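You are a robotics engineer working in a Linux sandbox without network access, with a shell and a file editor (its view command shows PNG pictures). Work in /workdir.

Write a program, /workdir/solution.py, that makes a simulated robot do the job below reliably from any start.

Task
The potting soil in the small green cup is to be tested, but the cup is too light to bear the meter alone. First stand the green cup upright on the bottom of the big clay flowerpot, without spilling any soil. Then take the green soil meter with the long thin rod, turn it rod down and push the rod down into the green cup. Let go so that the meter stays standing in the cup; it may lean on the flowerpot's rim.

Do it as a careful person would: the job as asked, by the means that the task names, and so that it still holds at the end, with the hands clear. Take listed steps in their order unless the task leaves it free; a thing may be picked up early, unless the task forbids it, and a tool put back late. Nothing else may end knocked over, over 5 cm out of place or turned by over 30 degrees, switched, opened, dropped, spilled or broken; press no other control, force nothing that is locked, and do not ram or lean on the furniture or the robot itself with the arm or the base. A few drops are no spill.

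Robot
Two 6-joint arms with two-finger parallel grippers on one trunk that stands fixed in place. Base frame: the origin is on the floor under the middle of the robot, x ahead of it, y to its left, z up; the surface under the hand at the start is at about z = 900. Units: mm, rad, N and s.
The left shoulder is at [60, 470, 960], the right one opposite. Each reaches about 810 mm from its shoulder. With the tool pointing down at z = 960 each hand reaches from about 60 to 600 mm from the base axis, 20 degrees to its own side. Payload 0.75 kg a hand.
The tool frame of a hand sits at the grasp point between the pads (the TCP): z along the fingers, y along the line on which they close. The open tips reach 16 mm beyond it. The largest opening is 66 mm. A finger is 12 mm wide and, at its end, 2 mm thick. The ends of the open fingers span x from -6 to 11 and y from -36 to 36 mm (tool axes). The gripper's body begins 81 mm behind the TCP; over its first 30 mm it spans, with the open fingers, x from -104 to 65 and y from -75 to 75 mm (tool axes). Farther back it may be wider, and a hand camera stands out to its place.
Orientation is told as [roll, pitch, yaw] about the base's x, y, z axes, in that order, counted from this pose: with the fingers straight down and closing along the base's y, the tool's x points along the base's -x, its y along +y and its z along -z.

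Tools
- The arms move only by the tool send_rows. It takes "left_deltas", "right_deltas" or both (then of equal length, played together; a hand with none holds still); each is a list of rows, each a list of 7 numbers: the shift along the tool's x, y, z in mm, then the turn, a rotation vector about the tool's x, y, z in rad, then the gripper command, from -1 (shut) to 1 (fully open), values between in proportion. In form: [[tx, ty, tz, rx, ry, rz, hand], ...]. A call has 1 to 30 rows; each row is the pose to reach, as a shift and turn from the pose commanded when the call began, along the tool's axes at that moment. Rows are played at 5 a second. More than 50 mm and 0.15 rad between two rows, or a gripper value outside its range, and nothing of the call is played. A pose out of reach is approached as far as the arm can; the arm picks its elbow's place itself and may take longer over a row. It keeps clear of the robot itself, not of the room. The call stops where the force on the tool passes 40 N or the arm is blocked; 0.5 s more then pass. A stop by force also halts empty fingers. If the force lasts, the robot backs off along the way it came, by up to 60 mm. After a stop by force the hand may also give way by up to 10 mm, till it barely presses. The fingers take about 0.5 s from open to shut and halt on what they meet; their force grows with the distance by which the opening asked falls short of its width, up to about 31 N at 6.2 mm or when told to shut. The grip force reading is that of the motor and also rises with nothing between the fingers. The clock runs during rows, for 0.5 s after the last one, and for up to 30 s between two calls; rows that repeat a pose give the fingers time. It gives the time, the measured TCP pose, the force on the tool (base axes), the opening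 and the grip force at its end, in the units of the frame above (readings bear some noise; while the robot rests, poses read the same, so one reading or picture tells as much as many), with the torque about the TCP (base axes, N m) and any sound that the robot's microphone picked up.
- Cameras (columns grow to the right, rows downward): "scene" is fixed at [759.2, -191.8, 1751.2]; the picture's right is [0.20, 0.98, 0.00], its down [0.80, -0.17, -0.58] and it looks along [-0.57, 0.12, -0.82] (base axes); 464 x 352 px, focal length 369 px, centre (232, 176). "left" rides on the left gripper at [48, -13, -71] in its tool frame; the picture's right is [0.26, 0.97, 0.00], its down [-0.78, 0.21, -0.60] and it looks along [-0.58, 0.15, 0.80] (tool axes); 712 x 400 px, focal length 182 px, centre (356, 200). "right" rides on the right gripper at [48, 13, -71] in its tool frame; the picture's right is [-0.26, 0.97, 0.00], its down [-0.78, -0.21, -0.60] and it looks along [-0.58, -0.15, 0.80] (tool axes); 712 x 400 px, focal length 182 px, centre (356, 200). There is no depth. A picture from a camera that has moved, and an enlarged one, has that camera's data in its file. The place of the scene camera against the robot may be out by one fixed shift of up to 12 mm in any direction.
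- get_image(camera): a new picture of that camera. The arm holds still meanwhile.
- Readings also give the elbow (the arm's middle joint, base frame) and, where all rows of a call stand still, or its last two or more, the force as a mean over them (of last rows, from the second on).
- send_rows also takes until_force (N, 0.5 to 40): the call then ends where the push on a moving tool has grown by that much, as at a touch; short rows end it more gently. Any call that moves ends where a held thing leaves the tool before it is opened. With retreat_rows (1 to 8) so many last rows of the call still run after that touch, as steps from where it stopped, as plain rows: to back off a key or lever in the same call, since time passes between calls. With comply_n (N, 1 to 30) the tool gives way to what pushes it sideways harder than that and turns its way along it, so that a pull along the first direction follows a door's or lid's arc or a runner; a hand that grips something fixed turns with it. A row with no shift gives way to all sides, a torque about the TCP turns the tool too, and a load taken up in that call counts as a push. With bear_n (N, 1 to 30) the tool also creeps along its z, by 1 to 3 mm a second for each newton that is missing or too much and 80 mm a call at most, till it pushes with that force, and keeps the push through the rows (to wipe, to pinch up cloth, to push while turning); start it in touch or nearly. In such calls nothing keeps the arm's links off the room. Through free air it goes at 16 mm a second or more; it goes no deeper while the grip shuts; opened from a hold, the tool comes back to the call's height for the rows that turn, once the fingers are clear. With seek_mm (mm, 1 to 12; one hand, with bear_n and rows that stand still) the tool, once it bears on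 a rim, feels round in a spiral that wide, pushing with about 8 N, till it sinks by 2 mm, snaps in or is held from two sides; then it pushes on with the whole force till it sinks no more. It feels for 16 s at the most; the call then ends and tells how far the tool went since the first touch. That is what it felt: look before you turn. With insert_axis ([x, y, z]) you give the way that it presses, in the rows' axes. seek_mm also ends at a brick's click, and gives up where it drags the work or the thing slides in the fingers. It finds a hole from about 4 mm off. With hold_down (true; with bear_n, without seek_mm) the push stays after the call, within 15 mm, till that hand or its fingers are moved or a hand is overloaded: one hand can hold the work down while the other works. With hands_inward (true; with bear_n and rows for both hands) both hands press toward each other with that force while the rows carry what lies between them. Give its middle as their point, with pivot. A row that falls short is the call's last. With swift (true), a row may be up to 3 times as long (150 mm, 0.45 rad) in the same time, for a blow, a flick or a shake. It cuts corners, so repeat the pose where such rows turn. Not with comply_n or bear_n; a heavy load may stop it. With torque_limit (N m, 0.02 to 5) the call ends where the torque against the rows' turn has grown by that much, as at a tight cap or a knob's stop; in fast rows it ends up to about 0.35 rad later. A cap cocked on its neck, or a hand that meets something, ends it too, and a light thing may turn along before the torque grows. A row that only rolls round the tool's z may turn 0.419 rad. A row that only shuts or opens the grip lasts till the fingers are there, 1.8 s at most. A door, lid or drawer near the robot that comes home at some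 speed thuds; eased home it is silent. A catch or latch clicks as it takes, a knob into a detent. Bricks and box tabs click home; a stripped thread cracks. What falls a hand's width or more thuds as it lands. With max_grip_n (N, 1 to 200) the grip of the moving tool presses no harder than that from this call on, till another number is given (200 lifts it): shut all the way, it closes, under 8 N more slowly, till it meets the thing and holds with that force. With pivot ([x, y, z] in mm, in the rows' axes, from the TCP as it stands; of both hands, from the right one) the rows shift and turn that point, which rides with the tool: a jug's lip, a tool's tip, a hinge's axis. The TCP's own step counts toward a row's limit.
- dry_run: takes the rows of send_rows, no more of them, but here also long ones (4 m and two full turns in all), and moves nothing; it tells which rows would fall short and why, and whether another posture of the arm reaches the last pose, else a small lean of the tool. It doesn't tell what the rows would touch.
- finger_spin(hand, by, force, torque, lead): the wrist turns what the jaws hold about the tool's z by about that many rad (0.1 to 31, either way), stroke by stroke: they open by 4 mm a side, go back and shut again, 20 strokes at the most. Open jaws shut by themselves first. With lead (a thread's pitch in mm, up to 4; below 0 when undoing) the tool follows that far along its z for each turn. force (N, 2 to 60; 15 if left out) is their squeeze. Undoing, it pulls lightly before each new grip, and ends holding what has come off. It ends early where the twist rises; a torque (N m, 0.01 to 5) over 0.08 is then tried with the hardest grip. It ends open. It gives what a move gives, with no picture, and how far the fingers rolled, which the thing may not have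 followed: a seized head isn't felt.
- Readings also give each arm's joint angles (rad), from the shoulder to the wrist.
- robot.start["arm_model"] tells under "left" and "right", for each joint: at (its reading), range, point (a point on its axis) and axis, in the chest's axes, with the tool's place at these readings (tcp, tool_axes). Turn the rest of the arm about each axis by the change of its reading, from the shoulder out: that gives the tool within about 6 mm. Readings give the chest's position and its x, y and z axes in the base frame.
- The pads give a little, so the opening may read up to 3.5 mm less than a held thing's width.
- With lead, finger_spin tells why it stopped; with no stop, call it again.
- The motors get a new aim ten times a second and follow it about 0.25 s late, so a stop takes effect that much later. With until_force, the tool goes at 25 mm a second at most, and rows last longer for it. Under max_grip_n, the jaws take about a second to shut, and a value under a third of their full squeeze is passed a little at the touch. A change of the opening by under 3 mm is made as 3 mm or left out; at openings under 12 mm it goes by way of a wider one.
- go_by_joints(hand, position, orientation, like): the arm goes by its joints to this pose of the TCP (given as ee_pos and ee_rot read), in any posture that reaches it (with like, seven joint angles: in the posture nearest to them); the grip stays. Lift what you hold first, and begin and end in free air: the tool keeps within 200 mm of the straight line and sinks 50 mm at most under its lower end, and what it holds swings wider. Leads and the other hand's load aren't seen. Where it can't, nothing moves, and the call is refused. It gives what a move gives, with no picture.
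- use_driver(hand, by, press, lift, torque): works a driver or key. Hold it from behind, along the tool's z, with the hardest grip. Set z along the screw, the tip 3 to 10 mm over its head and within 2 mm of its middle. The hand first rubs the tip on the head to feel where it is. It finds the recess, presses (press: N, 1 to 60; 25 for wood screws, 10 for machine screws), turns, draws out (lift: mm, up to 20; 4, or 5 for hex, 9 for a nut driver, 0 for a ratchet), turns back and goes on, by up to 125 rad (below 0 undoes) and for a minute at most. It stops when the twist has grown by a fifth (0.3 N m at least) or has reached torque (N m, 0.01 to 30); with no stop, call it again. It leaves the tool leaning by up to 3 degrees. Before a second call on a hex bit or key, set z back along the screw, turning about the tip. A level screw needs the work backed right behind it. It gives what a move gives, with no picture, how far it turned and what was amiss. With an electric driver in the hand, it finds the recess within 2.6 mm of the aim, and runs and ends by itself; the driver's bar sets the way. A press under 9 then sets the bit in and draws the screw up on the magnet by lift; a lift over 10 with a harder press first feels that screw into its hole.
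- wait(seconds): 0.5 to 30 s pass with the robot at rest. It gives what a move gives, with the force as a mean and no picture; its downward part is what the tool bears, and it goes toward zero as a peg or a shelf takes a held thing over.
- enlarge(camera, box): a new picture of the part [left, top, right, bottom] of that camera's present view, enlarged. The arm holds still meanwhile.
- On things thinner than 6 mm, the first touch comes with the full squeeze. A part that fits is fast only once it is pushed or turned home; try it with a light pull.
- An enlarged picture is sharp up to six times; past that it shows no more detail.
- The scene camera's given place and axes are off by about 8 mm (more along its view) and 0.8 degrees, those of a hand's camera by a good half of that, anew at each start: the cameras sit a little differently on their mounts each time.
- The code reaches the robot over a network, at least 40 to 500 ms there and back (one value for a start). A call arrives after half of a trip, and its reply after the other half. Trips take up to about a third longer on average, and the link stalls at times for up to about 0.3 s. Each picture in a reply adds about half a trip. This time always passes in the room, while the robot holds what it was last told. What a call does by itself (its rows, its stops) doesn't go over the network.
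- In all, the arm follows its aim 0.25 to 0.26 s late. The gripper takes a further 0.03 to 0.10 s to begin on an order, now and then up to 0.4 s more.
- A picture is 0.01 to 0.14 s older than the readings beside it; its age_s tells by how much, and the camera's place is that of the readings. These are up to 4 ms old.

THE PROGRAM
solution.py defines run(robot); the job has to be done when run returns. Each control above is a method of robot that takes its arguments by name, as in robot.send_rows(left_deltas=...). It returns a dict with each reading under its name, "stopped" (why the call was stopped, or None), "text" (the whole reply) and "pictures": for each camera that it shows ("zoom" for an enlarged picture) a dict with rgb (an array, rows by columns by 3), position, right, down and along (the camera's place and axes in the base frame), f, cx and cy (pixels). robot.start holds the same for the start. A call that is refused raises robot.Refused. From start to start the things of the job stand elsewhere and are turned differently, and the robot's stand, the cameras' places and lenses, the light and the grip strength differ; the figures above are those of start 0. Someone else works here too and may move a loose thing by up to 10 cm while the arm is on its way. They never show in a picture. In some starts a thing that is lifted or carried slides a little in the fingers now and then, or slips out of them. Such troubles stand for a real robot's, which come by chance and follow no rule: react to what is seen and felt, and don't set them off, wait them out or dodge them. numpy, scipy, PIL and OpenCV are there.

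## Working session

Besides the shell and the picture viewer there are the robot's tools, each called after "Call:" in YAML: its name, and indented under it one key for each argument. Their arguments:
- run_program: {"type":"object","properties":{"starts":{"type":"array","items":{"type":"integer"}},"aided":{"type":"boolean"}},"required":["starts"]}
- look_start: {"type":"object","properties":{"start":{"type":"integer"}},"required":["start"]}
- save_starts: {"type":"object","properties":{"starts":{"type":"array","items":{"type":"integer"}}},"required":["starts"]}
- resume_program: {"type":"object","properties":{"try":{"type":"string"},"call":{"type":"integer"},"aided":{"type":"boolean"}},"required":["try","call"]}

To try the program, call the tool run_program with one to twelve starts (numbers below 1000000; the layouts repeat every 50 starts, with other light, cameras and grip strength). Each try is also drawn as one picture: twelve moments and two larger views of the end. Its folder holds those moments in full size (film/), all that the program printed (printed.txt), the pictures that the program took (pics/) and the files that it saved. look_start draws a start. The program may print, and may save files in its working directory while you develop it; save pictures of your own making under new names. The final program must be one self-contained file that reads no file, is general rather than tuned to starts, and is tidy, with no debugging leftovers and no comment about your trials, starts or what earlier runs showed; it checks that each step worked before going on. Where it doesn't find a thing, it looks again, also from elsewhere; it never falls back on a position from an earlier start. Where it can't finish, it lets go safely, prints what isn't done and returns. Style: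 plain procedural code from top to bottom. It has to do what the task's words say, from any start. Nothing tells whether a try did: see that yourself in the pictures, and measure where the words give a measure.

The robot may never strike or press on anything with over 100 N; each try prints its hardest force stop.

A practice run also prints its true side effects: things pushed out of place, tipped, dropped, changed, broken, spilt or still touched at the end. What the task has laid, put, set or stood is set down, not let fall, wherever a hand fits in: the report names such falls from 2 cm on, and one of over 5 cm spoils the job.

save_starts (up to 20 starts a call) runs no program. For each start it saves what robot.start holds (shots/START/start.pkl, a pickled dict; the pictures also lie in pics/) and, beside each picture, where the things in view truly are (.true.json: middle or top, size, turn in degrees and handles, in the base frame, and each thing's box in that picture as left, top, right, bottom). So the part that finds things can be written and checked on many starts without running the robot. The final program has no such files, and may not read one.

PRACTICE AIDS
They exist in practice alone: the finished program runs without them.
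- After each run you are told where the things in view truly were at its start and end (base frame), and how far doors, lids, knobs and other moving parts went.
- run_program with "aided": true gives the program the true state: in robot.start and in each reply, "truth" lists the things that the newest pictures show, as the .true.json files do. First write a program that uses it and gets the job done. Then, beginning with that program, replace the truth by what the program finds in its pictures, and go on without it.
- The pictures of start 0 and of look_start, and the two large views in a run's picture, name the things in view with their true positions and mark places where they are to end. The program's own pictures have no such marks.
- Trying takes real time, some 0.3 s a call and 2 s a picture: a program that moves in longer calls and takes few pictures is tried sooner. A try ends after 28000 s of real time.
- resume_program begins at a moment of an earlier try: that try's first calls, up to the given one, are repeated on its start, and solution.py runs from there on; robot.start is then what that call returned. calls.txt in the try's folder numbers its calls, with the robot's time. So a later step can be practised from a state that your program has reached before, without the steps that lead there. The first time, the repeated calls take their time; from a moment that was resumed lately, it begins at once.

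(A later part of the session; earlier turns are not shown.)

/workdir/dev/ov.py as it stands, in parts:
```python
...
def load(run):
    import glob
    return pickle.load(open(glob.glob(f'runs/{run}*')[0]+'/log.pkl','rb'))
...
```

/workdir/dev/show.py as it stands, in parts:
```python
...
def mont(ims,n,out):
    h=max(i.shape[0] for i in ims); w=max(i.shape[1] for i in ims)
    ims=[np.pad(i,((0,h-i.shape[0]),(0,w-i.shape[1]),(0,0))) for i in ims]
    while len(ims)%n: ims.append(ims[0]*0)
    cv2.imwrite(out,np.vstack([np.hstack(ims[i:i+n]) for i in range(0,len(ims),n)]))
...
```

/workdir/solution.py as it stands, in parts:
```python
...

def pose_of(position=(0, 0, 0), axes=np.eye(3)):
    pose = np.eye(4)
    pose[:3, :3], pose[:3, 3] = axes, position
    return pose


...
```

View /workdir/dev/m.png

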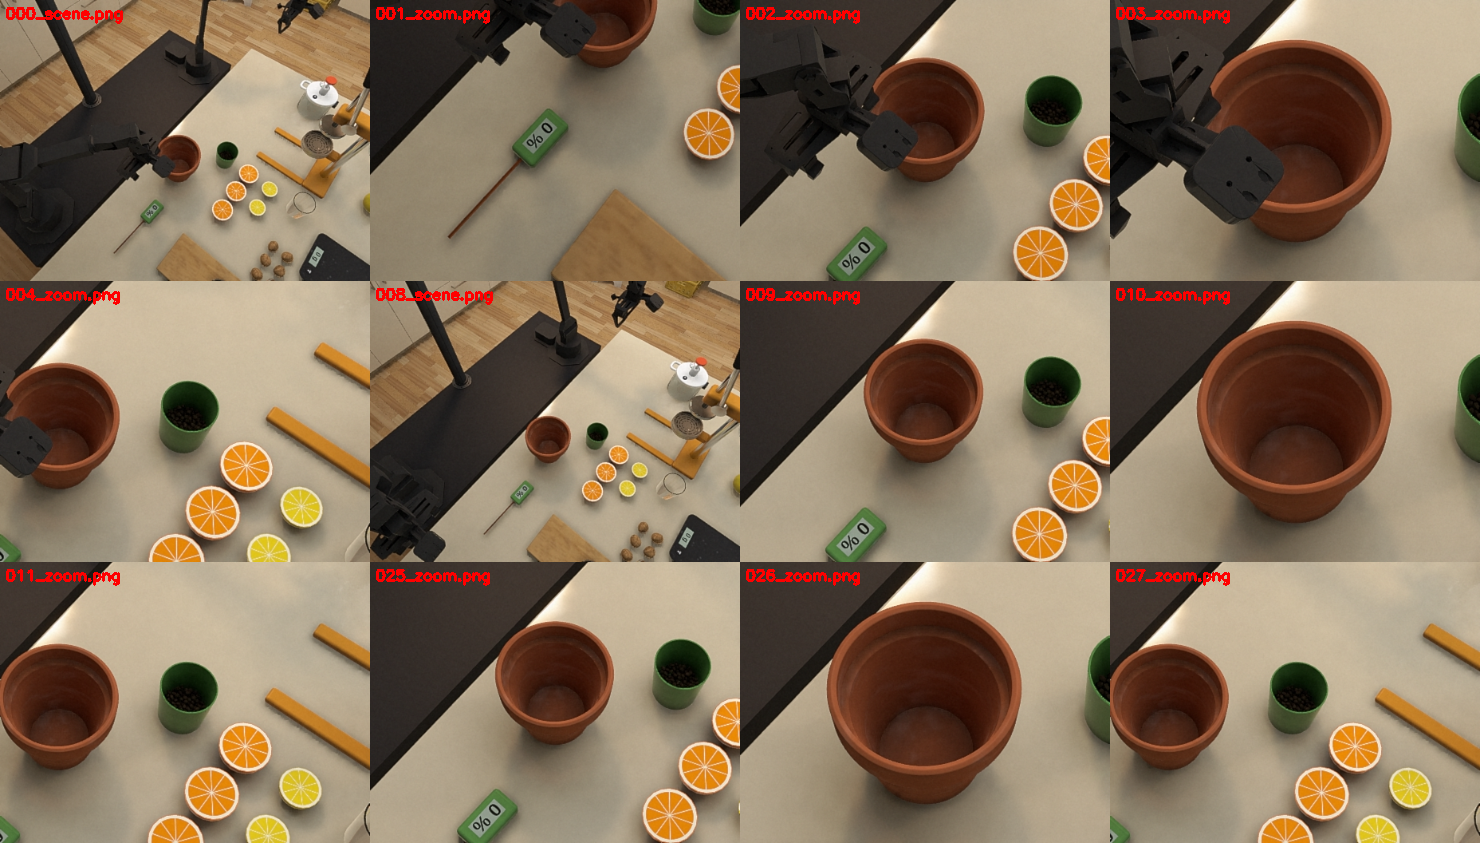

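Call:
run_program:
  starts: [549,1249,540,1240,541,542,543,544,545,546,547,548]

```text
start 549: the program ran to its end; ended at 119 s after 102 calls; force stops 0; side effects: none; picture: runs/026_start549/film.png
truly, at the start (base frame, mm): soil cup middle [465.0, 103.0, 943.0], turned -94.0 degrees; soil moisture meter middle [377.0, -292.0, 911.0], turned -92.0 degrees; soil cup top [465.0, 103.0, 904.0], turned -94.0 degrees; clay plant pot middle [350.0, -40.0, 970.0], turned -90.0 degrees; vacuum jar lid middle [616.0, 541.0, 1011.0], turned to 0.0 degrees (shut 0.0, open 100.0); vacuum storage jar middle [626.0, 540.0, 951.0], turned -90.0 degrees; orange half middle [570.0, -70.0, 918.0], turned -90.0 degrees; orange half middle [570.0, 15.0, 918.0], turned -90.0 degrees; orange half middle [570.0, 100.0, 918.0], turned -90.0 degrees
truly, at the end (base frame, mm): soil cup middle [354.0, -47.0, 951.0], turned -104.0 degrees; clay pot top [350.0, -40.0, 908.0], turned -90.0 degrees; soil moisture meter middle [357.0, -80.0, 1013.0], turned 106.0 degrees; soil cup top [354.0, -47.0, 912.0], turned -104.0 degrees; vacuum jar lid middle [616.0, 541.0, 1011.0], turned to 0.0 degrees (shut 0.0, open 100.0); coffee mill crank middle [640.0, -618.0, 1109.0], turned to -0.0 degrees (shut 0.0, open 360.0); coffee mill drawer middle [615.0, -560.0, 931.0], slid to 0.0 (shut 0.0, open 75.0); vacuum storage jar middle [626.0, 540.0, 951.0], turned -90.0 degrees; hand coffee mill middle [640.0, -560.0, 986.0], turned -90.0 degrees; nut cracker lever middle [694.0, -310.0, 1152.0], turned to 0.1 degrees (shut 0.0, open 90.0)
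truly, parts that move: vacuum jar lid turns from 0 (shut) to 100 (open) degrees: 0 at the start, 0 to 0 on the way, 0 at the end; coffee mill crank turns from 0 (shut) to 360 (open) degrees: -0 at the start, -0 to -0 on the way, -0 at the end; coffee mill drawer slides from 0 (shut) to 75 (open) mm: 0 at the start, 0 to 0 on the way, 0 at the end; nut cracker lever turns from 0 (shut) to 90 (open) degrees: 0.1 at the start, 0.1 to 0.1 on the way, 0.1 at the end; vacuum release key slides from 0 (shut) to 3 (open) mm: -0 at the start, -0 to -0 on the way, -0 at the end; vacuum pump knob slides from 0 (shut) to 30 (open) mm: -0 at the start, -0 to -0 on the way, -0 at the end; nut cracker ram slides from 0 (shut) to 47 (open) mm: 0.1 at the start, 0.1 to 0.1 on the way, 0.1 at the end
Done: the cup stands in the flowerpot, and the meter stands in the cup

start 1249: the program ran to its end; ended at 137 s after 96 calls; force stops 0; side effects: none; picture: runs/026_start1249/film.png
truly, at the start (base frame, mm): soil cup middle [465.0, 103.0, 943.0], turned -94.0 degrees; clay pot top [350.0, -40.0, 908.0], turned -90.0 degrees; soil moisture meter middle [377.0, -292.0, 911.0], turned -92.0 degrees; clay plant pot middle [350.0, -40.0, 970.0], turned -90.0 degrees; vacuum jar lid middle [616.0, 541.0, 1011.0], turned to 0.0 degrees (shut 0.0, open 100.0); orange half middle [570.0, -70.0, 918.0], turned -90.0 degrees; orange half middle [570.0, 15.0, 918.0], turned -90.0 degrees; vacuum storage jar middle [626.0, 540.0, 951.0], turned -90.0 degrees; orange half middle [570.0, 100.0, 918.0], turned -90.0 degrees; lemon half middle [660.0, 15.0, 914.0], turned -90.0 degrees
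truly, at the end (base frame, mm): soil cup middle [355.0, -47.0, 951.0], turned -102.0 degrees; clay pot top [350.0, -40.0, 908.0], turned -90.0 degrees; soil moisture meter middle [359.0, -84.0, 1016.0], turned 102.0 degrees; soil cup top [355.0, -47.0, 912.0], turned -102.0 degrees; vacuum jar lid middle [616.0, 541.0, 1011.0], turned to 0.0 degrees (shut 0.0, open 100.0); coffee mill crank middle [640.0, -618.0, 1109.0], turned to -0.0 degrees (shut 0.0, open 360.0); coffee mill drawer middle [615.0, -560.0, 931.0], slid to 0.0 (shut 0.0, open 75.0); vacuum storage jar middle [626.0, 540.0, 951.0], turned -90.0 degrees; hand coffee mill middle [640.0, -560.0, 986.0], turned -90.0 degrees; nut cracker lever middle [694.0, -310.0, 1152.0], turned to 0.1 degrees (shut 0.0, open 90.0)
truly, parts that move: vacuum jar lid turns from 0 (shut) to 100 (open) degrees: 0 at the start, 0 to 0 on the way, 0 at the end; coffee mill drawer slides from 0 (shut) to 75 (open) mm: 0 at the start, 0 to 0 on the way, 0 at the end; nut cracker lever turns from 0 (shut) to 90 (open) degrees: 0.1 at the start, 0.1 to 0.1 on the way, 0.1 at the end; vacuum release key slides from 0 (shut) to 3 (open) mm: -0 at the start, -0 to -0 on the way, -0 at the end; citrus press ram slides from 0 (shut) to 90 (open) mm: 0 at the start, 0 to 0 on the way, 0 at the end; nut cracker ram slides from 0 (shut) to 47 (open) mm: 0.1 at the start, 0.1 to 0.1 on the way, 0.1 at the end; vacuum pump knob slides from 0 (shut) to 30 (open) mm: -0 at the start, -0 to -0 on the way, -0 at the end; coffee mill crank turns from 0 (shut) to 360 (open) degrees: -0 at the start, -0 to -0 on the way, -0 at the end
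Done: the cup stands in the flowerpot, and the meter stands in the cup

start 540: the program ran to its end; ended at 125 s after 76 calls; force stops 0; side effects: none; picture: runs/026_start540/film.png
truly, at the start (base frame, mm): soil cup middle [439.0, 256.0, 943.0], turned -19.0 degrees; clay pot top [350.0, 110.0, 908.0], turned -90.0 degrees; soil moisture meter middle [308.0, -12.0, 911.0], turned 175.0 degrees; clay plant pot middle [350.0, 110.0, 970.0], turned -90.0 degrees; coffee mill crank middle [640.0, -468.0, 1109.0], turned to -0.0 degrees (shut 0.0, open 360.0); orange half middle [570.0, 250.0, 918.0], turned -90.0 degrees; orange half middle [570.0, 165.0, 918.0], turned -90.0 degrees; sponge middle [500.0, -700.0, 916.0]; coffee mill drawer middle [615.0, -410.0, 931.0], slid to 0.0 (shut 0.0, open 75.0); hand coffee mill middle [640.0, -410.0, 986.0], turned -90.0 degrees; orange half middle [570.0, 80.0, 918.0], turned -90.0 degrees; washed lettuce heart middle [618.0, -589.0, 921.0], turned -90.0 degrees; washed lettuce heart middle [615.0, -694.0, 917.0], turned -87.0 degrees
truly, at the end (base frame, mm): soil cup middle [350.0, 103.0, 951.0], turned -56.0 degrees; clay pot top [350.0, 110.0, 908.0], turned -90.0 degrees; soil moisture meter middle [350.0, 65.0, 1015.0], turned 97.0 degrees; soil cup top [350.0, 103.0, 912.0], turned -56.0 degrees; coffee mill crank middle [640.0, -468.0, 1109.0], turned to -0.0 degrees (shut 0.0, open 360.0); sponge middle [500.0, -700.0, 916.0]; vacuum release key middle [605.0, 650.0, 1017.0], slid to -0.0 (shut 0.0, open 3.0); coffee mill drawer middle [615.0, -410.0, 931.0], slid to 0.0 (shut 0.0, open 75.0); vacuum pump knob middle [620.0, 690.0, 1077.0], slid to -0.0 (shut 0.0, open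 30.0); hand coffee mill middle [640.0, -410.0, 986.0], turned -90.0 degrees; washed lettuce heart middle [618.0, -589.0, 921.0], turned -90.0 degrees; clay plant pot middle [350.0, 110.0, 970.0], turned -90.0 degrees; vacuum jar lid middle [616.0, 691.0, 1011.0], turned to 0.0 degrees (shut 0.0, open 100.0); orange half middle [570.0, 250.0, 918.0], turned -90.0 degrees; washed lettuce heart middle [615.0, -694.0, 917.0], turned -87.0 degrees
truly, parts that move: coffee mill crank turns from 0 (shut) to 360 (open) degrees: -0 at the start, -0 to -0 on the way, -0 at the end; coffee mill drawer slides from 0 (shut) to 75 (open) mm: 0 at the start, 0 to 0 on the way, 0 at the end; citrus press ram slides from 0 (shut) to 90 (open) mm: 0 at the start, 0 to 0 on the way, 0 at the end; nut cracker ram slides from 0 (shut) to 47 (open) mm: 0.1 at the start, 0.1 to 0.1 on the way, 0.1 at the end; vacuum release key slides from 0 (shut) to 3 (open) mm: -0 at the start, -0 to -0 on the way, -0 at the end; vacuum pump knob slides from 0 (shut) to 30 (open) mm: -0 at the start, -0 to -0 on the way, -0 at the end; vacuum jar lid turns from 0 (shut) to 100 (open) degrees: 0 at the start, 0 to 0 on the way, 0 at the end; nut cracker lever turns from 0 (shut) to 90 (open) degrees: 0.1 at the start, 0.1 to 0.1 on the way, 0.1 at the end
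Done: the cup stands in the flowerpot, and the meter stands in the cup

start 1240: the program ran to its end; ended at 172 s after 122 calls; force stops 0; side effects: none; picture: runs/026_start1240/film.png
truly, at the start (base frame, mm): soil cup middle [439.0, 256.0, 943.0], turned -19.0 degrees; clay pot top [350.0, 110.0, 908.0], turned -90.0 degrees; soil moisture meter middle [308.0, -12.0, 911.0], turned 175.0 degrees; soil cup top [439.0, 256.0, 904.0], turned -19.0 degrees; clay plant pot middle [350.0, 110.0, 970.0], turned -90.0 degrees; orange half middle [570.0, 250.0, 918.0], turned -90.0 degrees; orange half middle [570.0, 80.0, 918.0], turned -90.0 degrees; citrus press ram middle [700.0, 430.0, 1191.0], slid to 0.0 (shut 0.0, open 90.0); orange half middle [570.0, 165.0, 918.0], turned -90.0 degrees; lever citrus press middle [690.0, 430.0, 1077.0], turned -90.0 degrees; lemon half middle [660.0, 250.0, 914.0], turned -90.0 degrees; vacuum jar lid middle [616.0, 691.0, 1011.0], turned to 0.0 degrees (shut 0.0, open 100.0); nut cracker ram middle [700.0, -130.0, 1035.0], slid to 0.1 (shut 0.0, open 47.0); lever nut cracker middle [650.0, -130.0, 985.0], turned -90.0 degrees; nut cracker lever middle [694.0, -160.0, 1152.0], turned to 0.1 degrees (shut 0.0, open 90.0); vacuum storage jar middle [626.0, 690.0, 951.0], turned -90.0 degrees
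truly, at the end (base frame, mm): soil cup middle [351.0, 102.0, 951.0], turned -73.0 degrees; clay pot top [350.0, 110.0, 908.0], turned -90.0 degrees; soil moisture meter middle [350.0, 62.0, 1017.0], turned 93.0 degrees; soil cup top [351.0, 102.0, 912.0], turned -73.0 degrees; coffee mill crank middle [640.0, -468.0, 1109.0], turned to -0.0 degrees (shut 0.0, open 360.0); sponge middle [500.0, -700.0, 916.0]; coffee mill drawer middle [615.0, -410.0, 931.0], slid to 0.0 (shut 0.0, open 75.0); vacuum pump knob middle [620.0, 690.0, 1077.0], slid to -0.0 (shut 0.0, open 30.0); hand coffee mill middle [640.0, -410.0, 986.0], turned -90.0 degrees; washed lettuce heart middle [618.0, -589.0, 921.0], turned -90.0 degrees; vacuum jar lid middle [616.0, 691.0, 1011.0], turned to 0.0 degrees (shut 0.0, open 100.0); clay plant pot middle [350.0, 110.0, 970.0], turned -90.0 degrees; washed lettuce heart middle [615.0, -694.0, 917.0], turned -87.0 degrees
truly, parts that move: citrus press ram slides from 0 (shut) to 90 (open) mm: 0 at the start, 0 to 0 on the way, 0 at the end; vacuum jar lid turns from 0 (shut) to 100 (open) degrees: 0 at the start, 0 to 0 on the way, 0 at the end; nut cracker ram slides from 0 (shut) to 47 (open) mm: 0.1 at the start, 0.1 to 0.1 on the way, 0.1 at the end; nut cracker lever turns from 0 (shut) to 90 (open) degrees: 0.1 at the start, 0.1 to 0.1 on the way, 0.1 at the end; coffee mill drawer slides from 0 (shut) to 75 (open) mm: 0 at the start, 0 to 0 on the way, 0 at the end; vacuum release key slides from 0 (shut) to 3 (open) mm: -0 at the start, -0 to -0 on the way, -0 at the end; coffee mill crank turns from 0 (shut) to 360 (open) degrees: -0 at the start, -0 to -0 on the way, -0 at the end; vacuum pump knob slides from 0 (shut) to 30 (open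) mm: -0 at the start, -0 to -0 on the way, -0 at the end
Done: the cup stands in the flowerpot, and the meter stands in the cup

start 541: the program ran to its end; ended at 101 s after 72 calls; force stops 0; side effects: none; picture: runs/026_start541/film.png
truly, at the start (base frame, mm): soil cup middle [398.0, 226.0, 943.0], turned -50.0 degrees; soil moisture meter middle [346.0, -193.0, 911.0], turned -88.0 degrees; soil cup top [398.0, 226.0, 904.0], turned -50.0 degrees; clay plant pot middle [311.0, 77.0, 970.0], turned 93.0 degrees; orange half middle [570.0, 200.0, 918.0], turned -90.0 degrees; orange half middle [570.0, 115.0, 918.0], turned -90.0 degrees; orange half middle [570.0, 30.0, 918.0], turned -90.0 degrees; lemon half middle [660.0, 200.0, 914.0], turned -90.0 degrees; lemon half middle [660.0, 115.0, 914.0], turned -90.0 degrees; nut cracker ram middle [700.0, -180.0, 1035.0], slid to 0.1 (shut 0.0, open 47.0); lever nut cracker middle [650.0, -180.0, 985.0], turned -90.0 degrees; nut cracker lever middle [694.0, -210.0, 1152.0], turned to 0.1 degrees (shut 0.0, open 90.0); lever citrus press middle [690.0, 380.0, 1077.0], turned -90.0 degrees
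truly, at the end (base frame, mm): soil cup middle [311.0, 68.0, 951.0], turned -107.0 degrees; clay pot top [311.0, 77.0, 908.0], turned 93.0 degrees; soil moisture meter middle [320.0, 31.0, 1016.0], turned 112.0 degrees; soil cup top [311.0, 68.0, 912.0], turned -107.0 degrees; coffee mill crank middle [640.0, -518.0, 1109.0], turned to -0.0 degrees (shut 0.0, open 360.0); vacuum pump knob middle [620.0, 640.0, 1077.0], slid to -0.0 (shut 0.0, open 30.0); vacuum jar lid middle [616.0, 641.0, 1011.0], turned to 0.0 degrees (shut 0.0, open 100.0); coffee mill drawer middle [615.0, -460.0, 931.0], slid to 0.0 (shut 0.0, open 75.0); hand coffee mill middle [640.0, -460.0, 986.0], turned -90.0 degrees; sponge middle [500.0, -750.0, 916.0]; washed lettuce heart middle [618.0, -639.0, 921.0], turned -90.0 degrees; vacuum storage jar middle [626.0, 640.0, 951.0], turned -90.0 degrees; clay plant pot middle [311.0, 77.0, 970.0], turned 93.0 degrees; orange half middle [570.0, 200.0, 918.0], turned -90.0 degrees
truly, parts that move: nut cracker ram slides from 0 (shut) to 47 (open) mm: 0.1 at the start, 0.1 to 0.1 on the way, 0.1 at the end; nut cracker lever turns from 0 (shut) to 90 (open) degrees: 0.1 at the start, 0.1 to 0.1 on the way, 0.1 at the end; coffee mill drawer slides from 0 (shut) to 75 (open) mm: 0 at the start, 0 to 0 on the way, 0 at the end; vacuum release key slides from 0 (shut) to 3 (open) mm: -0 at the start, -0 to -0 on the way, -0 at the end; citrus press lever turns from 0 (shut) to 95 (open) degrees: 0 at the start, 0 to 0 on the way, 0 at the end; vacuum pump knob slides from 0 (shut) to 30 (open) mm: -0 at the start, -0 to -0 on the way, -0 at the end; vacuum jar lid turns from 0 (shut) to 100 (open) degrees: 0 at the start, 0 to 0 on the way, 0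 at the end; citrus press ram slides from 0 (shut) to 90 (open) mm: 0 at the start, 0 to 0 on the way, 0 at the end
Done: the cup stands in the flowerpot, and the meter stands in the cup

start 542: the program ran to its end; ended at 125 s after 77 calls; force stops 0; side effects: none; picture: runs/026_start542/film.png
truly, at the start (base frame, mm): soil cup middle [348.0, 301.0, 943.0], turned -52.0 degrees; clay pot top [319.0, 22.0, 908.0], turned 163.0 degrees; soil moisture meter middle [274.0, -227.0, 911.0], turned 101.0 degrees; soil cup top [348.0, 301.0, 904.0], turned -52.0 degrees; clay plant pot middle [319.0, 22.0, 970.0], turned 163.0 degrees; orange half middle [570.0, 150.0, 918.0], turned -90.0 degrees; orange half middle [570.0, -20.0, 918.0], turned -90.0 degrees; orange half middle [570.0, 65.0, 918.0], turned -90.0 degrees; citrus press ram middle [700.0, 330.0, 1191.0], slid to 0.0 (shut 0.0, open 90.0); lemon half middle [660.0, 150.0, 914.0], turned -90.0 degrees; lever citrus press middle [690.0, 330.0, 1077.0], turned -90.0 degrees; lemon half middle [660.0, 65.0, 914.0], turned -90.0 degrees
truly, at the end (base frame, mm): soil cup middle [322.0, 14.0, 951.0], turned -42.0 degrees; clay pot top [319.0, 22.0, 908.0], turned 163.0 degrees; soil moisture meter middle [329.0, -27.0, 1016.0], turned 99.0 degrees; soil cup top [322.0, 14.0, 912.0], turned -42.0 degrees; coffee mill crank middle [640.0, -568.0, 1109.0], turned to -0.0 degrees (shut 0.0, open 360.0); coffee mill drawer middle [615.0, -510.0, 931.0], slid to 0.0 (shut 0.0, open 75.0); hand coffee mill middle [640.0, -510.0, 986.0], turned -90.0 degrees; citrus press ram middle [700.0, 330.0, 1191.0], slid to 0.0 (shut 0.0, open 90.0); nut cracker lever middle [694.0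, -260.0, 1152.0], turned to 0.1 degrees (shut 0.0, open 90.0)
truly, parts that move: citrus press ram slides from 0 (shut) to 90 (open) mm: 0 at the start, 0 to 0 on the way, 0 at the end; nut cracker lever turns from 0 (shut) to 90 (open) degrees: 0.1 at the start, 0.1 to 0.1 on the way, 0.1 at the end; vacuum jar lid turns from 0 (shut) to 100 (open) degrees: 0 at the start, 0 to 0 on the way, 0 at the end; coffee mill drawer slides from 0 (shut) to 75 (open) mm: 0 at the start, 0 to 0 on the way, 0 at the end; nut cracker ram slides from 0 (shut) to 47 (open) mm: 0.1 at the start, 0.1 to 0.1 on the way, 0.1 at the end; vacuum pump knob slides from 0 (shut) to 30 (open) mm: -0 at the start, -0 to -0 on the way, -0 at the end; vacuum release key slides from 0 (shut) to 3 (open) mm: -0 at the start, -0 to -0 on the way, -0 at the end; coffee mill crank turns from 0 (shut) to 360 (open) degrees: -0 at the start, -0 to -0 on the way, -0 at the end
Done: the cup stands in the flowerpot, and the meter stands in the cup

start 543: the program ran to its end; ended at 126 s after 92 calls; force stops 0; side effects: none; picture: runs/026_start543/film.png
truly, at the start (base frame, mm): soil cup middle [378.0, 268.0, 943.0], turned 13.0 degrees; soil moisture meter middle [300.0, -190.0, 911.0], turned 153.0 degrees; soil cup top [378.0, 268.0, 904.0], turned 13.0 degrees; clay plant pot middle [377.0, 23.0, 970.0], turned -180.0 degrees; orange half middle [570.0, 150.0, 918.0], turned -90.0 degrees; orange half middle [570.0, 65.0, 918.0], turned -90.0 degrees; orange half middle [570.0, -20.0, 918.0], turned -90.0 degrees; lemon half middle [660.0, 150.0, 914.0], turned -90.0 degrees; lemon half middle [660.0, 65.0, 914.0], turned -90.0 degrees; lever citrus press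 middle [690.0, 330.0, 1077.0], turned -90.0 degrees; vacuum release key middle [605.0, 550.0, 1017.0], slid to -0.0 (shut 0.0, open 3.0); nut cracker ram middle [700.0, -230.0, 1035.0], slid to 0.1 (shut 0.0, open 47.0)
truly, at the end (base frame, mm): soil cup middle [383.0, 18.0, 951.0], turned 39.0 degrees; clay pot top [377.0, 23.0, 908.0], turned -179.0 degrees; soil moisture meter middle [390.0, -16.0, 1013.0], turned 96.0 degrees; soil cup top [383.0, 18.0, 912.0], turned 39.0 degrees; coffee mill crank middle [640.0, -568.0, 1109.0], turned to -0.0 degrees (shut 0.0, open 360.0); coffee mill drawer middle [615.0, -510.0, 931.0], slid to 0.0 (shut 0.0, open 75.0); hand coffee mill middle [640.0, -510.0, 986.0], turned -90.0 degrees; washed lettuce heart middle [618.0, -689.0, 921.0], turned -90.0 degrees
truly, parts that move: vacuum release key slides from 0 (shut) to 3 (open) mm: -0 at the start, -0 to -0 on the way, -0 at the end; nut cracker ram slides from 0 (shut) to 47 (open) mm: 0.1 at the start, 0.1 to 0.1 on the way, 0.1 at the end; coffee mill drawer slides from 0 (shut) to 75 (open) mm: 0 at the start, 0 to 0 on the way, 0 at the end; nut cracker lever turns from 0 (shut) to 90 (open) degrees: 0.1 at the start, 0.1 to 0.1 on the way, 0.1 at the end; vacuum jar lid turns from 0 (shut) to 100 (open) degrees: 0 at the start, 0 to 0 on the way, 0 at the end; citrus press ram slides from 0 (shut) to 90 (open) mm: 0 at the start, 0 to 0 on the way, 0 at the end; vacuum pump knob slides from 0 (shut) to 30 (open) mm: -0 at the start, -0 to -0 on the way, -0 at the end; coffee mill crank turns from 0 (shut) to 360 (open) degrees: -0 at the start, -0 to -0 on the way, -0 at the end
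Done: the cup stands in the flowerpot, and the meter stands in the cup

start 544: the program ran to its end; ended at 319 s after 224 calls; force stops 0; side effects: soil meter on the floor; picture: runs/026_start544/film.png
truly, at the start (base frame, mm): soil cup middle [456.0, 239.0, 943.0], turned -165.0 degrees; soil moisture meter middle [298.0, -195.0, 911.0], turned 82.0 degrees; clay plant pot middle [370.0, 26.0, 970.0], turned 79.0 degrees; orange half middle [570.0, 200.0, 918.0], turned -90.0 degrees; orange half middle [570.0, 115.0, 918.0], turned -90.0 degrees; orange half middle [570.0, 30.0, 918.0], turned -90.0 degrees; lemon half middle [660.0, 200.0, 914.0], turned -90.0 degrees; lemon half middle [660.0, 115.0, 914.0], turned -90.0 degrees; nut cracker ram middle [700.0, -180.0, 1035.0], slid to 0.1 (shut 0.0, open 47.0); lever nut cracker middle [650.0, -180.0, 985.0], turned -90.0 degrees; nut cracker lever middle [694.0, -210.0, 1152.0], turned to 0.1 degrees (shut 0.0, open 90.0)
truly, at the end (base frame, mm): soil cup middle [373.0, 18.0, 951.0], turned 164.0 degrees; soil cup top [373.0, 18.0, 912.0], turned 164.0 degrees; coffee mill crank middle [640.0, -518.0, 1109.0], turned to -0.0 degrees (shut 0.0, open 360.0); vacuum release key middle [605.0, 600.0, 1017.0], slid to -0.0 (shut 0.0, open 3.0); vacuum pump knob middle [620.0, 640.0, 1077.0], slid to -0.0 (shut 0.0, open 30.0); coffee mill drawer middle [615.0, -460.0, 931.0], slid to 0.0 (shut 0.0, open 75.0); vacuum jar lid middle [616.0, 641.0, 1011.0], turned to 0.0 degrees (shut 0.0, open 100.0); hand coffee mill middle [640.0, -460.0, 986.0], turned -90.0 degrees; washed lettuce heart middle [618.0, -639.0, 921.0], turned -90.0 degrees; vacuum storage jar middle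 [626.0, 640.0, 951.0], turned -90.0 degrees; orange half middle [570.0, 200.0, 918.0], turned -90.0 degrees
truly, parts that move: nut cracker ram slides from 0 (shut) to 47 (open) mm: 0.1 at the start, 0.1 to 0.1 on the way, 0.1 at the end; nut cracker lever turns from 0 (shut) to 90 (open) degrees: 0.1 at the start, 0.1 to 0.1 on the way, 0.1 at the end; coffee mill drawer slides from 0 (shut) to 75 (open) mm: 0 at the start, 0 to 0 on the way, 0 at the end; vacuum release key slides from 0 (shut) to 3 (open) mm: -0 at the start, -0 to -0 on the way, -0 at the end; vacuum pump knob slides from 0 (shut) to 30 (open) mm: -0 at the start, -0 to -0 on the way, -0 at the end; vacuum jar lid turns from 0 (shut) to 100 (open) degrees: 0 at the start, 0 to 0 on the way, 0 at the end; citrus press ram slides from 0 (shut) to 90 (open) mm: 0 at the start, 0 to 0 on the way, 0 at the end; coffee mill crank turns from 0 (shut) to 360 (open) degrees: -0 at the start, -0 to -0 on the way, -0 at the end
Not done: the cup is in the flowerpot, but the meter wasn't seen to stand in it

start 545: the program ran to its end; ended at 104 s after 81 calls; force stops 0; side effects: none; picture: runs/026_start545/film.png
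truly, at the start (base frame, mm): soil cup middle [413.0, 297.0, 943.0], turned 155.0 degrees; clay pot top [422.0, 51.0, 908.0], turned 105.0 degrees; soil moisture meter middle [386.0, -181.0, 911.0], turned -25.0 degrees; soil cup top [413.0, 297.0, 904.0], turned 155.0 degrees; clay plant pot middle [422.0, 51.0, 970.0], turned 105.0 degrees; orange half middle [570.0, 250.0, 918.0], turned -90.0 degrees; orange half middle [570.0, 165.0, 918.0], turned -90.0 degrees; lemon half middle [660.0, 250.0, 914.0], turned -90.0 degrees; orange half middle [570.0, 80.0, 918.0], turned -90.0 degrees; lemon half middle [660.0, 165.0, 914.0], turned -90.0 degrees; vacuum release key middle [605.0, 650.0, 1017.0], slid to -0.0 (shut 0.0, open 3.0); lever citrus press middle [690.0, 430.0, 1077.0], turned -90.0 degrees; nut cracker ram middle [700.0, -130.0, 1035.0], slid to 0.1 (shut 0.0, open 47.0); nut cracker lever middle [694.0, -160.0, 1152.0], turned to 0.1 degrees (shut 0.0, open 90.0); lever nut cracker middle [650.0, -130.0, 985.0], turned -90.0 degrees; vacuum pump knob middle [620.0, 690.0, 1077.0], slid to -0.0 (shut 0.0, open 30.0)
truly, at the end (base frame, mm): soil cup middle [428.0, 43.0, 951.0], turned 134.0 degrees; clay pot top [423.0, 50.0, 908.0], turned 105.0 degrees; soil moisture meter middle [437.0, 7.0, 1017.0], turned 97.0 degrees; soil cup top [428.0, 43.0, 912.0], turned 134.0 degrees; coffee mill crank middle [640.0, -468.0, 1109.0], turned to -0.0 degrees (shut 0.0, open 360.0); coffee mill drawer middle [615.0, -410.0, 931.0], slid to 0.0 (shut 0.0, open 75.0); hand coffee mill middle [640.0, -410.0, 986.0], turned -90.0 degrees; washed lettuce heart middle [618.0, -589.0, 921.0], turned -90.0 degrees; orange half middle [570.0, 250.0, 918.0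], turned -90.0 degrees; washed lettuce heart middle [615.0, -694.0, 917.0], turned -87.0 degrees
truly, parts that move: vacuum release key slides from 0 (shut) to 3 (open) mm: -0 at the start, -0 to -0 on the way, -0 at the end; nut cracker ram slides from 0 (shut) to 47 (open) mm: 0.1 at the start, 0.1 to 0.1 on the way, 0.1 at the end; nut cracker lever turns from 0 (shut) to 90 (open) degrees: 0.1 at the start, 0.1 to 0.1 on the way, 0.1 at the end; vacuum pump knob slides from 0 (shut) to 30 (open) mm: -0 at the start, -0 to -0 on the way, -0 at the end; coffee mill drawer slides from 0 (shut) to 75 (open) mm: 0 at the start, 0 to 0 on the way, 0 at the end; vacuum jar lid turns from 0 (shut) to 100 (open) degrees: 0 at the start, 0 to 0 on the way, 0 at the end; citrus press ram slides from 0 (shut) to 90 (open) mm: 0 at the start, 0 to 0 on the way, 0 at the end; coffee mill crank turns from 0 (shut) to 360 (open) degrees: -0 at the start, -0 to -0 on the way, -0 at the end
Done: the cup stands in the flowerpot, and the meter stands in the cup

start 546: the program ran to its end; ended at 102 s after 74 calls; force stops 0; side effects: none; picture: runs/026_start546/film.png
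truly, at the start (base frame, mm): soil cup middle [356.0, 162.0, 943.0], turned 65.0 degrees; soil moisture meter middle [286.0, -249.0, 911.0], turned -117.0 degrees; soil cup top [356.0, 162.0, 904.0], turned 65.0 degrees; clay plant pot middle [410.0, 7.0, 970.0], turned -172.0 degrees; orange half middle [570.0, -70.0, 918.0], turned -90.0 degrees; orange half middle [570.0, 100.0, 918.0], turned -90.0 degrees; lemon half middle [660.0, 100.0, 914.0], turned -90.0 degrees
truly, at the end (base frame, mm): soil cup middle [417.0, 2.0, 951.0], turned 68.0 degrees; clay pot top [410.0, 7.0, 908.0], turned -172.0 degrees; soil moisture meter middle [418.0, -35.0, 1014.0], turned 87.0 degrees; soil cup top [417.0, 2.0, 912.0], turned 68.0 degrees; vacuum pump knob middle [620.0, 540.0, 1077.0], slid to -0.0 (shut 0.0, open 30.0); vacuum jar lid middle [616.0, 541.0, 1011.0], turned to 0.0 degrees (shut 0.0, open 100.0); coffee mill crank middle [640.0, -618.0, 1109.0], turned to -0.0 degrees (shut 0.0, open 360.0); coffee mill drawer middle [615.0, -560.0, 931.0], slid to 0.0 (shut 0.0, open 75.0); vacuum storage jar middle [626.0, 540.0, 951.0], turned -90.0 degrees; hand coffee mill middle [640.0, -560.0, 986.0], turned -90.0 degrees; nut cracker lever middle [694.0, -310.0, 1152.0], turned to 0.1 degrees (shut 0.0, open 90.0)
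truly, parts that move: coffee mill drawer slides from 0 (shut) to 75 (open) mm: 0 at the start, 0 to 0 on the way, 0 at the end; nut cracker lever turns from 0 (shut) to 90 (open) degrees: 0.1 at the start, 0.1 to 0.1 on the way, 0.1 at the end; vacuum release key slides from 0 (shut) to 3 (open) mm: -0 at the start, -0 to -0 on the way, -0 at the end; citrus press ram slides from 0 (shut) to 90 (open) mm: 0 at the start, 0 to 0 on the way, 0 at the end; citrus press lever turns from 0 (shut) to 95 (open) degrees: 0 at the start, 0 to 0 on the way, 0 at the end; nut cracker ram slides from 0 (shut) to 47 (open) mm: 0.1 at the start, 0.1 to 0.1 on the way, 0.1 at the end; vacuum pump knob slides from 0 (shut) to 30 (open) mm: -0 at the start, -0 to -0 on the way, -0 at the end; vacuum jar lid turns from 0 (shut) to 100 (open) degrees: 0 at the start, 0 to 0 on the way, 0 at the end
Done: the cup stands in the flowerpot, and the meter stands in the cup

start 547: the program ran to its end; ended at 150 s after 120 calls; force stops 0; side effects: none; picture: runs/026_start547/film.png
truly, at the start (base frame, mm): soil cup middle [358.0, 299.0, 943.0], turned -68.0 degrees; soil moisture meter middle [385.0, -224.0, 911.0], turned 82.0 degrees; soil cup top [358.0, 299.0, 904.0], turned -68.0 degrees; clay plant pot middle [400.0, 10.0, 970.0], turned -90.0 degrees; orange half middle [620.0, 150.0, 918.0], turned -90.0 degrees; orange half middle [620.0, 65.0, 918.0], turned -90.0 degrees; orange half middle [620.0, -20.0, 918.0], turned -90.0 degrees; lemon half middle [710.0, 150.0, 914.0], turned -90.0 degrees
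truly, at the end (base frame, mm): soil cup middle [406.0, 4.0, 951.0], turned -45.0 degrees; clay pot top [400.0, 10.0, 908.0], turned -90.0 degrees; soil moisture meter middle [415.0, -34.0, 1017.0], turned 100.0 degrees; soil cup top [406.0, 4.0, 912.0], turned -45.0 degrees; vacuum pump knob middle [670.0, 590.0, 1077.0], slid to -0.0 (shut 0.0, open 30.0); vacuum jar lid middle [666.0, 591.0, 1011.0], turned to 0.0 degrees (shut 0.0, open 100.0); coffee mill crank middle [690.0, -568.0, 1109.0], turned to -0.0 degrees (shut 0.0, open 360.0); coffee mill drawer middle [665.0, -510.0, 931.0], slid to 0.0 (shut 0.0, open 75.0)
truly, parts that move: coffee mill drawer slides from 0 (shut) to 75 (open) mm: 0 at the start, 0 to 0 on the way, 0 at the end; baking unit top drawer slides from 0 (shut) to 405 (open) mm: 0 at the start, 0 to 0 on the way, 0 at the end; vacuum jar lid turns from 0 (shut) to 100 (open) degrees: 0 at the start, 0 to 0 on the way, 0 at the end; vacuum release key slides from 0 (shut) to 3 (open) mm: -0 at the start, -0 to -0 on the way, -0 at the end; vacuum pump knob slides from 0 (shut) to 30 (open) mm: -0 at the start, -0 to -0 on the way, -0 at the end; nut cracker ram slides from 0 (shut) to 47 (open) mm: 0.1 at the start, 0.1 to 0.1 on the way, 0.1 at the end; nut cracker lever turns from 0 (shut) to 90 (open) degrees: 0.1 at the start, 0.1 to 0.1 on the way, 0.1 at the end; coffee mill crank turns from 0 (shut) to 360 (open) degrees: -0 at the start, -0 to -0 on the way, -0 at the end
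Done: the cup stands in the flowerpot, and the meter stands in the cup

start 548: the program ran to its end; ended at 184 s after 123 calls; force stops 0; side effects: none; picture: runs/026_start548/film.png
truly, at the start (base frame, mm): soil cup middle [303.0, 281.0, 943.0], turned 31.0 degrees; soil moisture meter middle [364.0, -146.0, 911.0], turned -35.0 degrees; soil cup top [303.0, 281.0, 904.0], turned 31.0 degrees; clay plant pot middle [350.0, 110.0, 970.0], turned -90.0 degrees; coffee mill crank middle [640.0, -468.0, 1109.0], turned to -0.0 degrees (shut 0.0, open 360.0); orange half middle [570.0, 250.0, 918.0], turned -90.0 degrees; orange half middle [570.0, 165.0, 918.0], turned -90.0 degrees; sponge middle [500.0, -700.0, 916.0]; coffee mill drawer middle [615.0, -410.0, 931.0], slid to 0.0 (shut 0.0, open 75.0); hand coffee mill middle [640.0, -410.0, 986.0], turned -90.0 degrees; washed lettuce heart middle [618.0, -589.0, 921.0], turned -90.0 degrees; lemon half middle [660.0, 250.0, 914.0], turned -90.0 degrees; orange half middle [570.0, 80.0, 918.0], turned -90.0 degrees; baking unit top drawer middle [426.0, 480.0, 708.0], slid to 0.0 (shut 0.0, open 405.0)
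truly, at the end (base frame, mm): soil cup middle [348.0, 101.0, 951.0], turned 68.0 degrees; clay pot top [348.0, 110.0, 908.0], turned -88.0 degrees; soil moisture meter middle [358.0, 62.0, 1017.0], turned 100.0 degrees; soil cup top [348.0, 101.0, 912.0], turned 68.0 degrees; coffee mill crank middle [640.0, -468.0, 1109.0], turned to -0.0 degrees (shut 0.0, open 360.0); vacuum release key middle [605.0, 650.0, 1017.0], slid to -0.0 (shut 0.0, open 3.0); sponge middle [500.0, -700.0, 916.0]; coffee mill drawer middle [615.0, -410.0, 931.0], slid to 0.0 (shut 0.0, open 75.0); clay plant pot middle [348.0, 110.0, 970.0], turned -88.0 degrees; vacuum pump knob middle [620.0, 690.0, 1077.0], slid to -0.0 (shut 0.0, open 30.0); hand coffee mill middle [640.0, -410.0, 986.0], turned -90.0 degrees; washed lettuce heart middle [618.0, -589.0, 921.0], turned -90.0 degrees; orange half middle [570.0, 250.0, 918.0], turned -90.0 degrees; vacuum jar lid middle [616.0, 691.0, 1011.0], turned to 0.0 degrees (shut 0.0, open 100.0)
truly, parts that move: coffee mill crank turns from 0 (shut) to 360 (open) degrees: -0 at the start, -0 to -0 on the way, -0 at the end; coffee mill drawer slides from 0 (shut) to 75 (open) mm: 0 at the start, 0 to 0 on the way, 0 at the end; baking unit top drawer slides from 0 (shut) to 405 (open) mm: 0 at the start, 0 to 0 on the way, 0 at the end; citrus press ram slides from 0 (shut) to 90 (open) mm: 0 at the start, 0 to 0 on the way, 0 at the end; nut cracker ram slides from 0 (shut) to 47 (open) mm: 0.1 at the start, 0.1 to 0.1 on the way, 0.1 at the end; vacuum release key slides from 0 (shut) to 3 (open) mm: -0 at the start, -0 to -0 on the way, -0 at the end; vacuum pump knob slides from 0 (shut) to 30 (open) mm: -0 at the start, -0 to -0 on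 the way, -0 at the end; vacuum jar lid turns from 0 (shut) to 100 (open) degrees: 0 at the start, 0 to 0 on the way, 0 at the end
Done: the cup stands in the flowerpot, and the meter stands in the cup
```

```bash
cd /workdir && cp solution.py dev/solution_v1.py && python3 - <<'E'
import sys,glob,cv2,json
sys.path.insert(0,'dev'); from show import mont
fs=sorted(glob.glob('runs/026_start544/pics/*.png'))
fs=[f for f in fs if 30<int(f.split('/')[-1][:3])]
ims=[]
for f in fs[:24]:
    j=json.load(open(f[:-4]+'.json')); im=cv2.imread(f)
    if im.shape[1]>600 and 'zoom' not in f: im=im[:,90:620]
    im=cv2.resize(im,(246,186),interpolation=cv2.INTER_AREA); cv2.putText(im,f.split('/')[-1][:5]+' %d %d %d'%tuple(j['position']),(3,13),0,.42,(0,0,255),1); ims.append(im)
mont(ims,6,'dev/m.png')
E
sed -n 36,80p runs/026_start544/calls.txt | tr '\n' ';'
```

```text
36 46.7 s get_image;37 48.2 s send_rows;38 49.3 s send_rows;39 50.3 s send_rows;40 52.7 s send_rows;41 55.4 s send_rows;42 56.6 s send_rows;43 56.9 s enlarge;44 57.5 s enlarge;45 58.0 s enlarge;46 59.6 s send_rows;47 59.8 s get_image;48 62.6 s send_rows;49 62.9 s get_image;50 65.2 s send_rows;51 65.5 s get_image;52 66.9 s send_rows;53 68.5 s send_rows;54 68.8 s get_image;55 71.4 s send_rows;56 71.7 s get_image;57 75.1 s send_rows;58 75.5 s get_image;59 79.2 s send_rows;60 79.5 s get_image;61 82.8 s send_rows;62 83.1 s get_image;63 85.8 s send_rows;64 86.1 s get_image;65 88.8 s send_rows;66 89.0 s get_image;67 91.8 s send_rows;68 94.7 s send_rows;69 95.0 s get_image;70 96.5 s send_rows;71 101.1 s send_rows;72 101.4 s enlarge;73 101.9 s enlarge;74 102.4 s enlarge;75 107.4 s send_rows;76 107.7 s get_image;77 110.3 s send_rows;78 110.7 s get_image;79 114.0 s send_rows;80 114.3 s enlarge;
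```

View /workdir/dev/m.png

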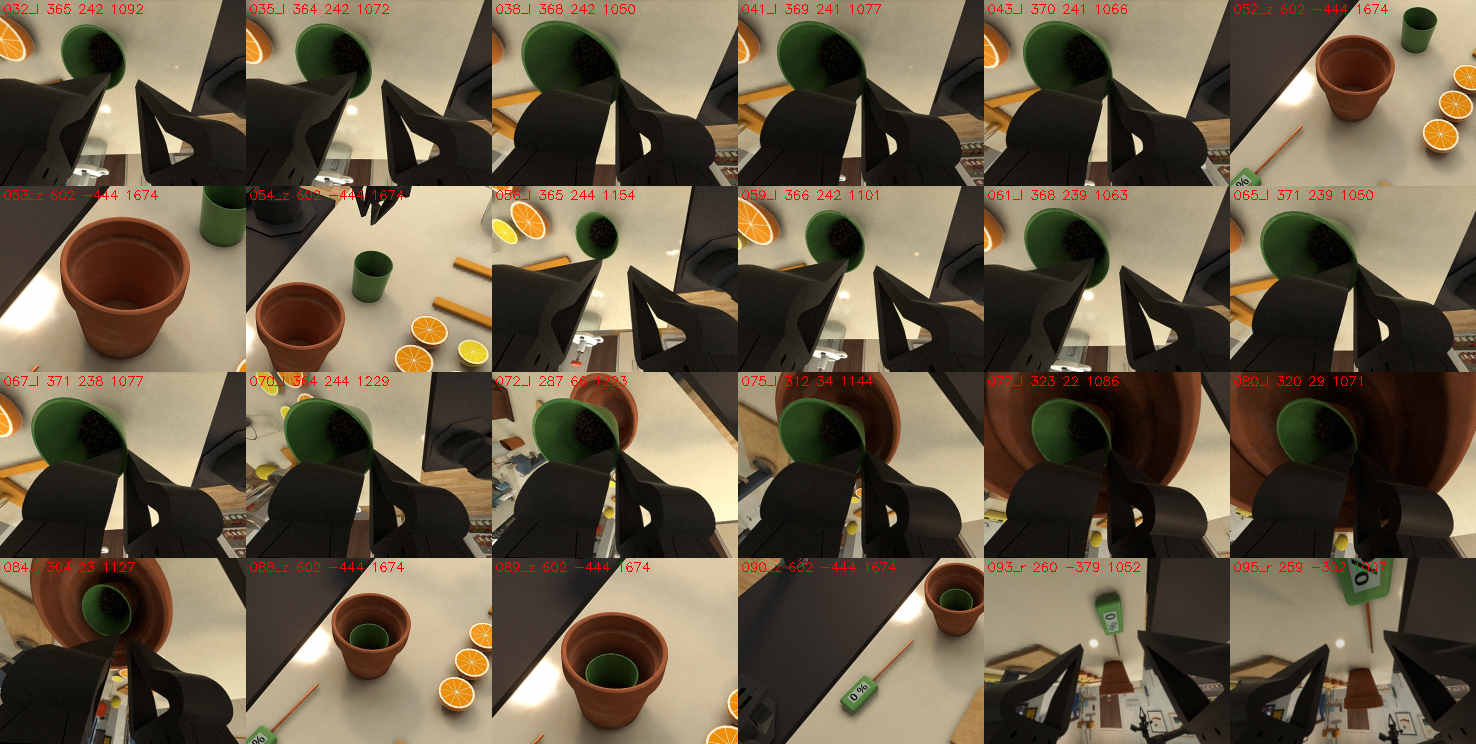

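```bash
cd /workdir && python3 - <<'E'
import sys,glob,cv2,json
sys.path.insert(0,'dev'); from show import mont
fs=sorted(glob.glob('runs/026_start544/pics/*.png'))
fs=[f for f in fs if 95<int(f.split('/')[-1][:3])]
ims=[]
for f in fs[:24]:
    j=json.load(open(f[:-4]+'.json')); im=cv2.imread(f)
    if im.shape[1]>600 and 'zoom' not in f: im=im[:,90:620]
    im=cv2.resize(im,(246,186),interpolation=cv2.INTER_AREA); cv2.putText(im,f.split('/')[-1][:5]+' %d %d %d'%tuple(j['position']),(3,13),0,.42,(0,0,255),1); ims.append(im)
mont(ims,6,'dev/m.png')
E
sed -n 80,125p runs/026_start544/calls.txt | tr '\n' ';'
```

```text
80 114.3 s enlarge;81 114.8 s enlarge;82 115.3 s enlarge;83 118.0 s send_rows;84 118.3 s get_image;85 121.1 s send_rows;86 121.4 s get_image;87 123.6 s send_rows;88 123.9 s get_image;89 125.3 s send_rows;90 126.9 s send_rows;91 127.2 s get_image;92 129.8 s send_rows;93 130.1 s get_image;94 134.0 s send_rows;95 134.3 s get_image;96 134.8 s get_image;97 136.8 s send_rows;98 137.1 s enlarge;99 137.6 s enlarge;100 138.1 s enlarge;101 142.7 s send_rows;102 143.0 s enlarge;103 143.4 s enlarge;104 143.9 s enlarge;105 144.4 s get_image;106 147.2 s send_rows;107 147.5 s get_image;108 150.4 s send_rows;109 150.7 s get_image;110 154.9 s send_rows;111 155.2 s get_image;112 158.1 s send_rows;113 158.4 s get_image;114 161.5 s send_rows;115 161.8 s get_image;116 166.4 s send_rows;117 166.7 s enlarge;118 167.2 s enlarge;119 167.7 s enlarge;120 168.2 s enlarge;121 168.6 s enlarge;122 169.1 s enlarge;123 169.6 s get_image;124 172.4 s send_rows;125 172.7 s get_image;
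```

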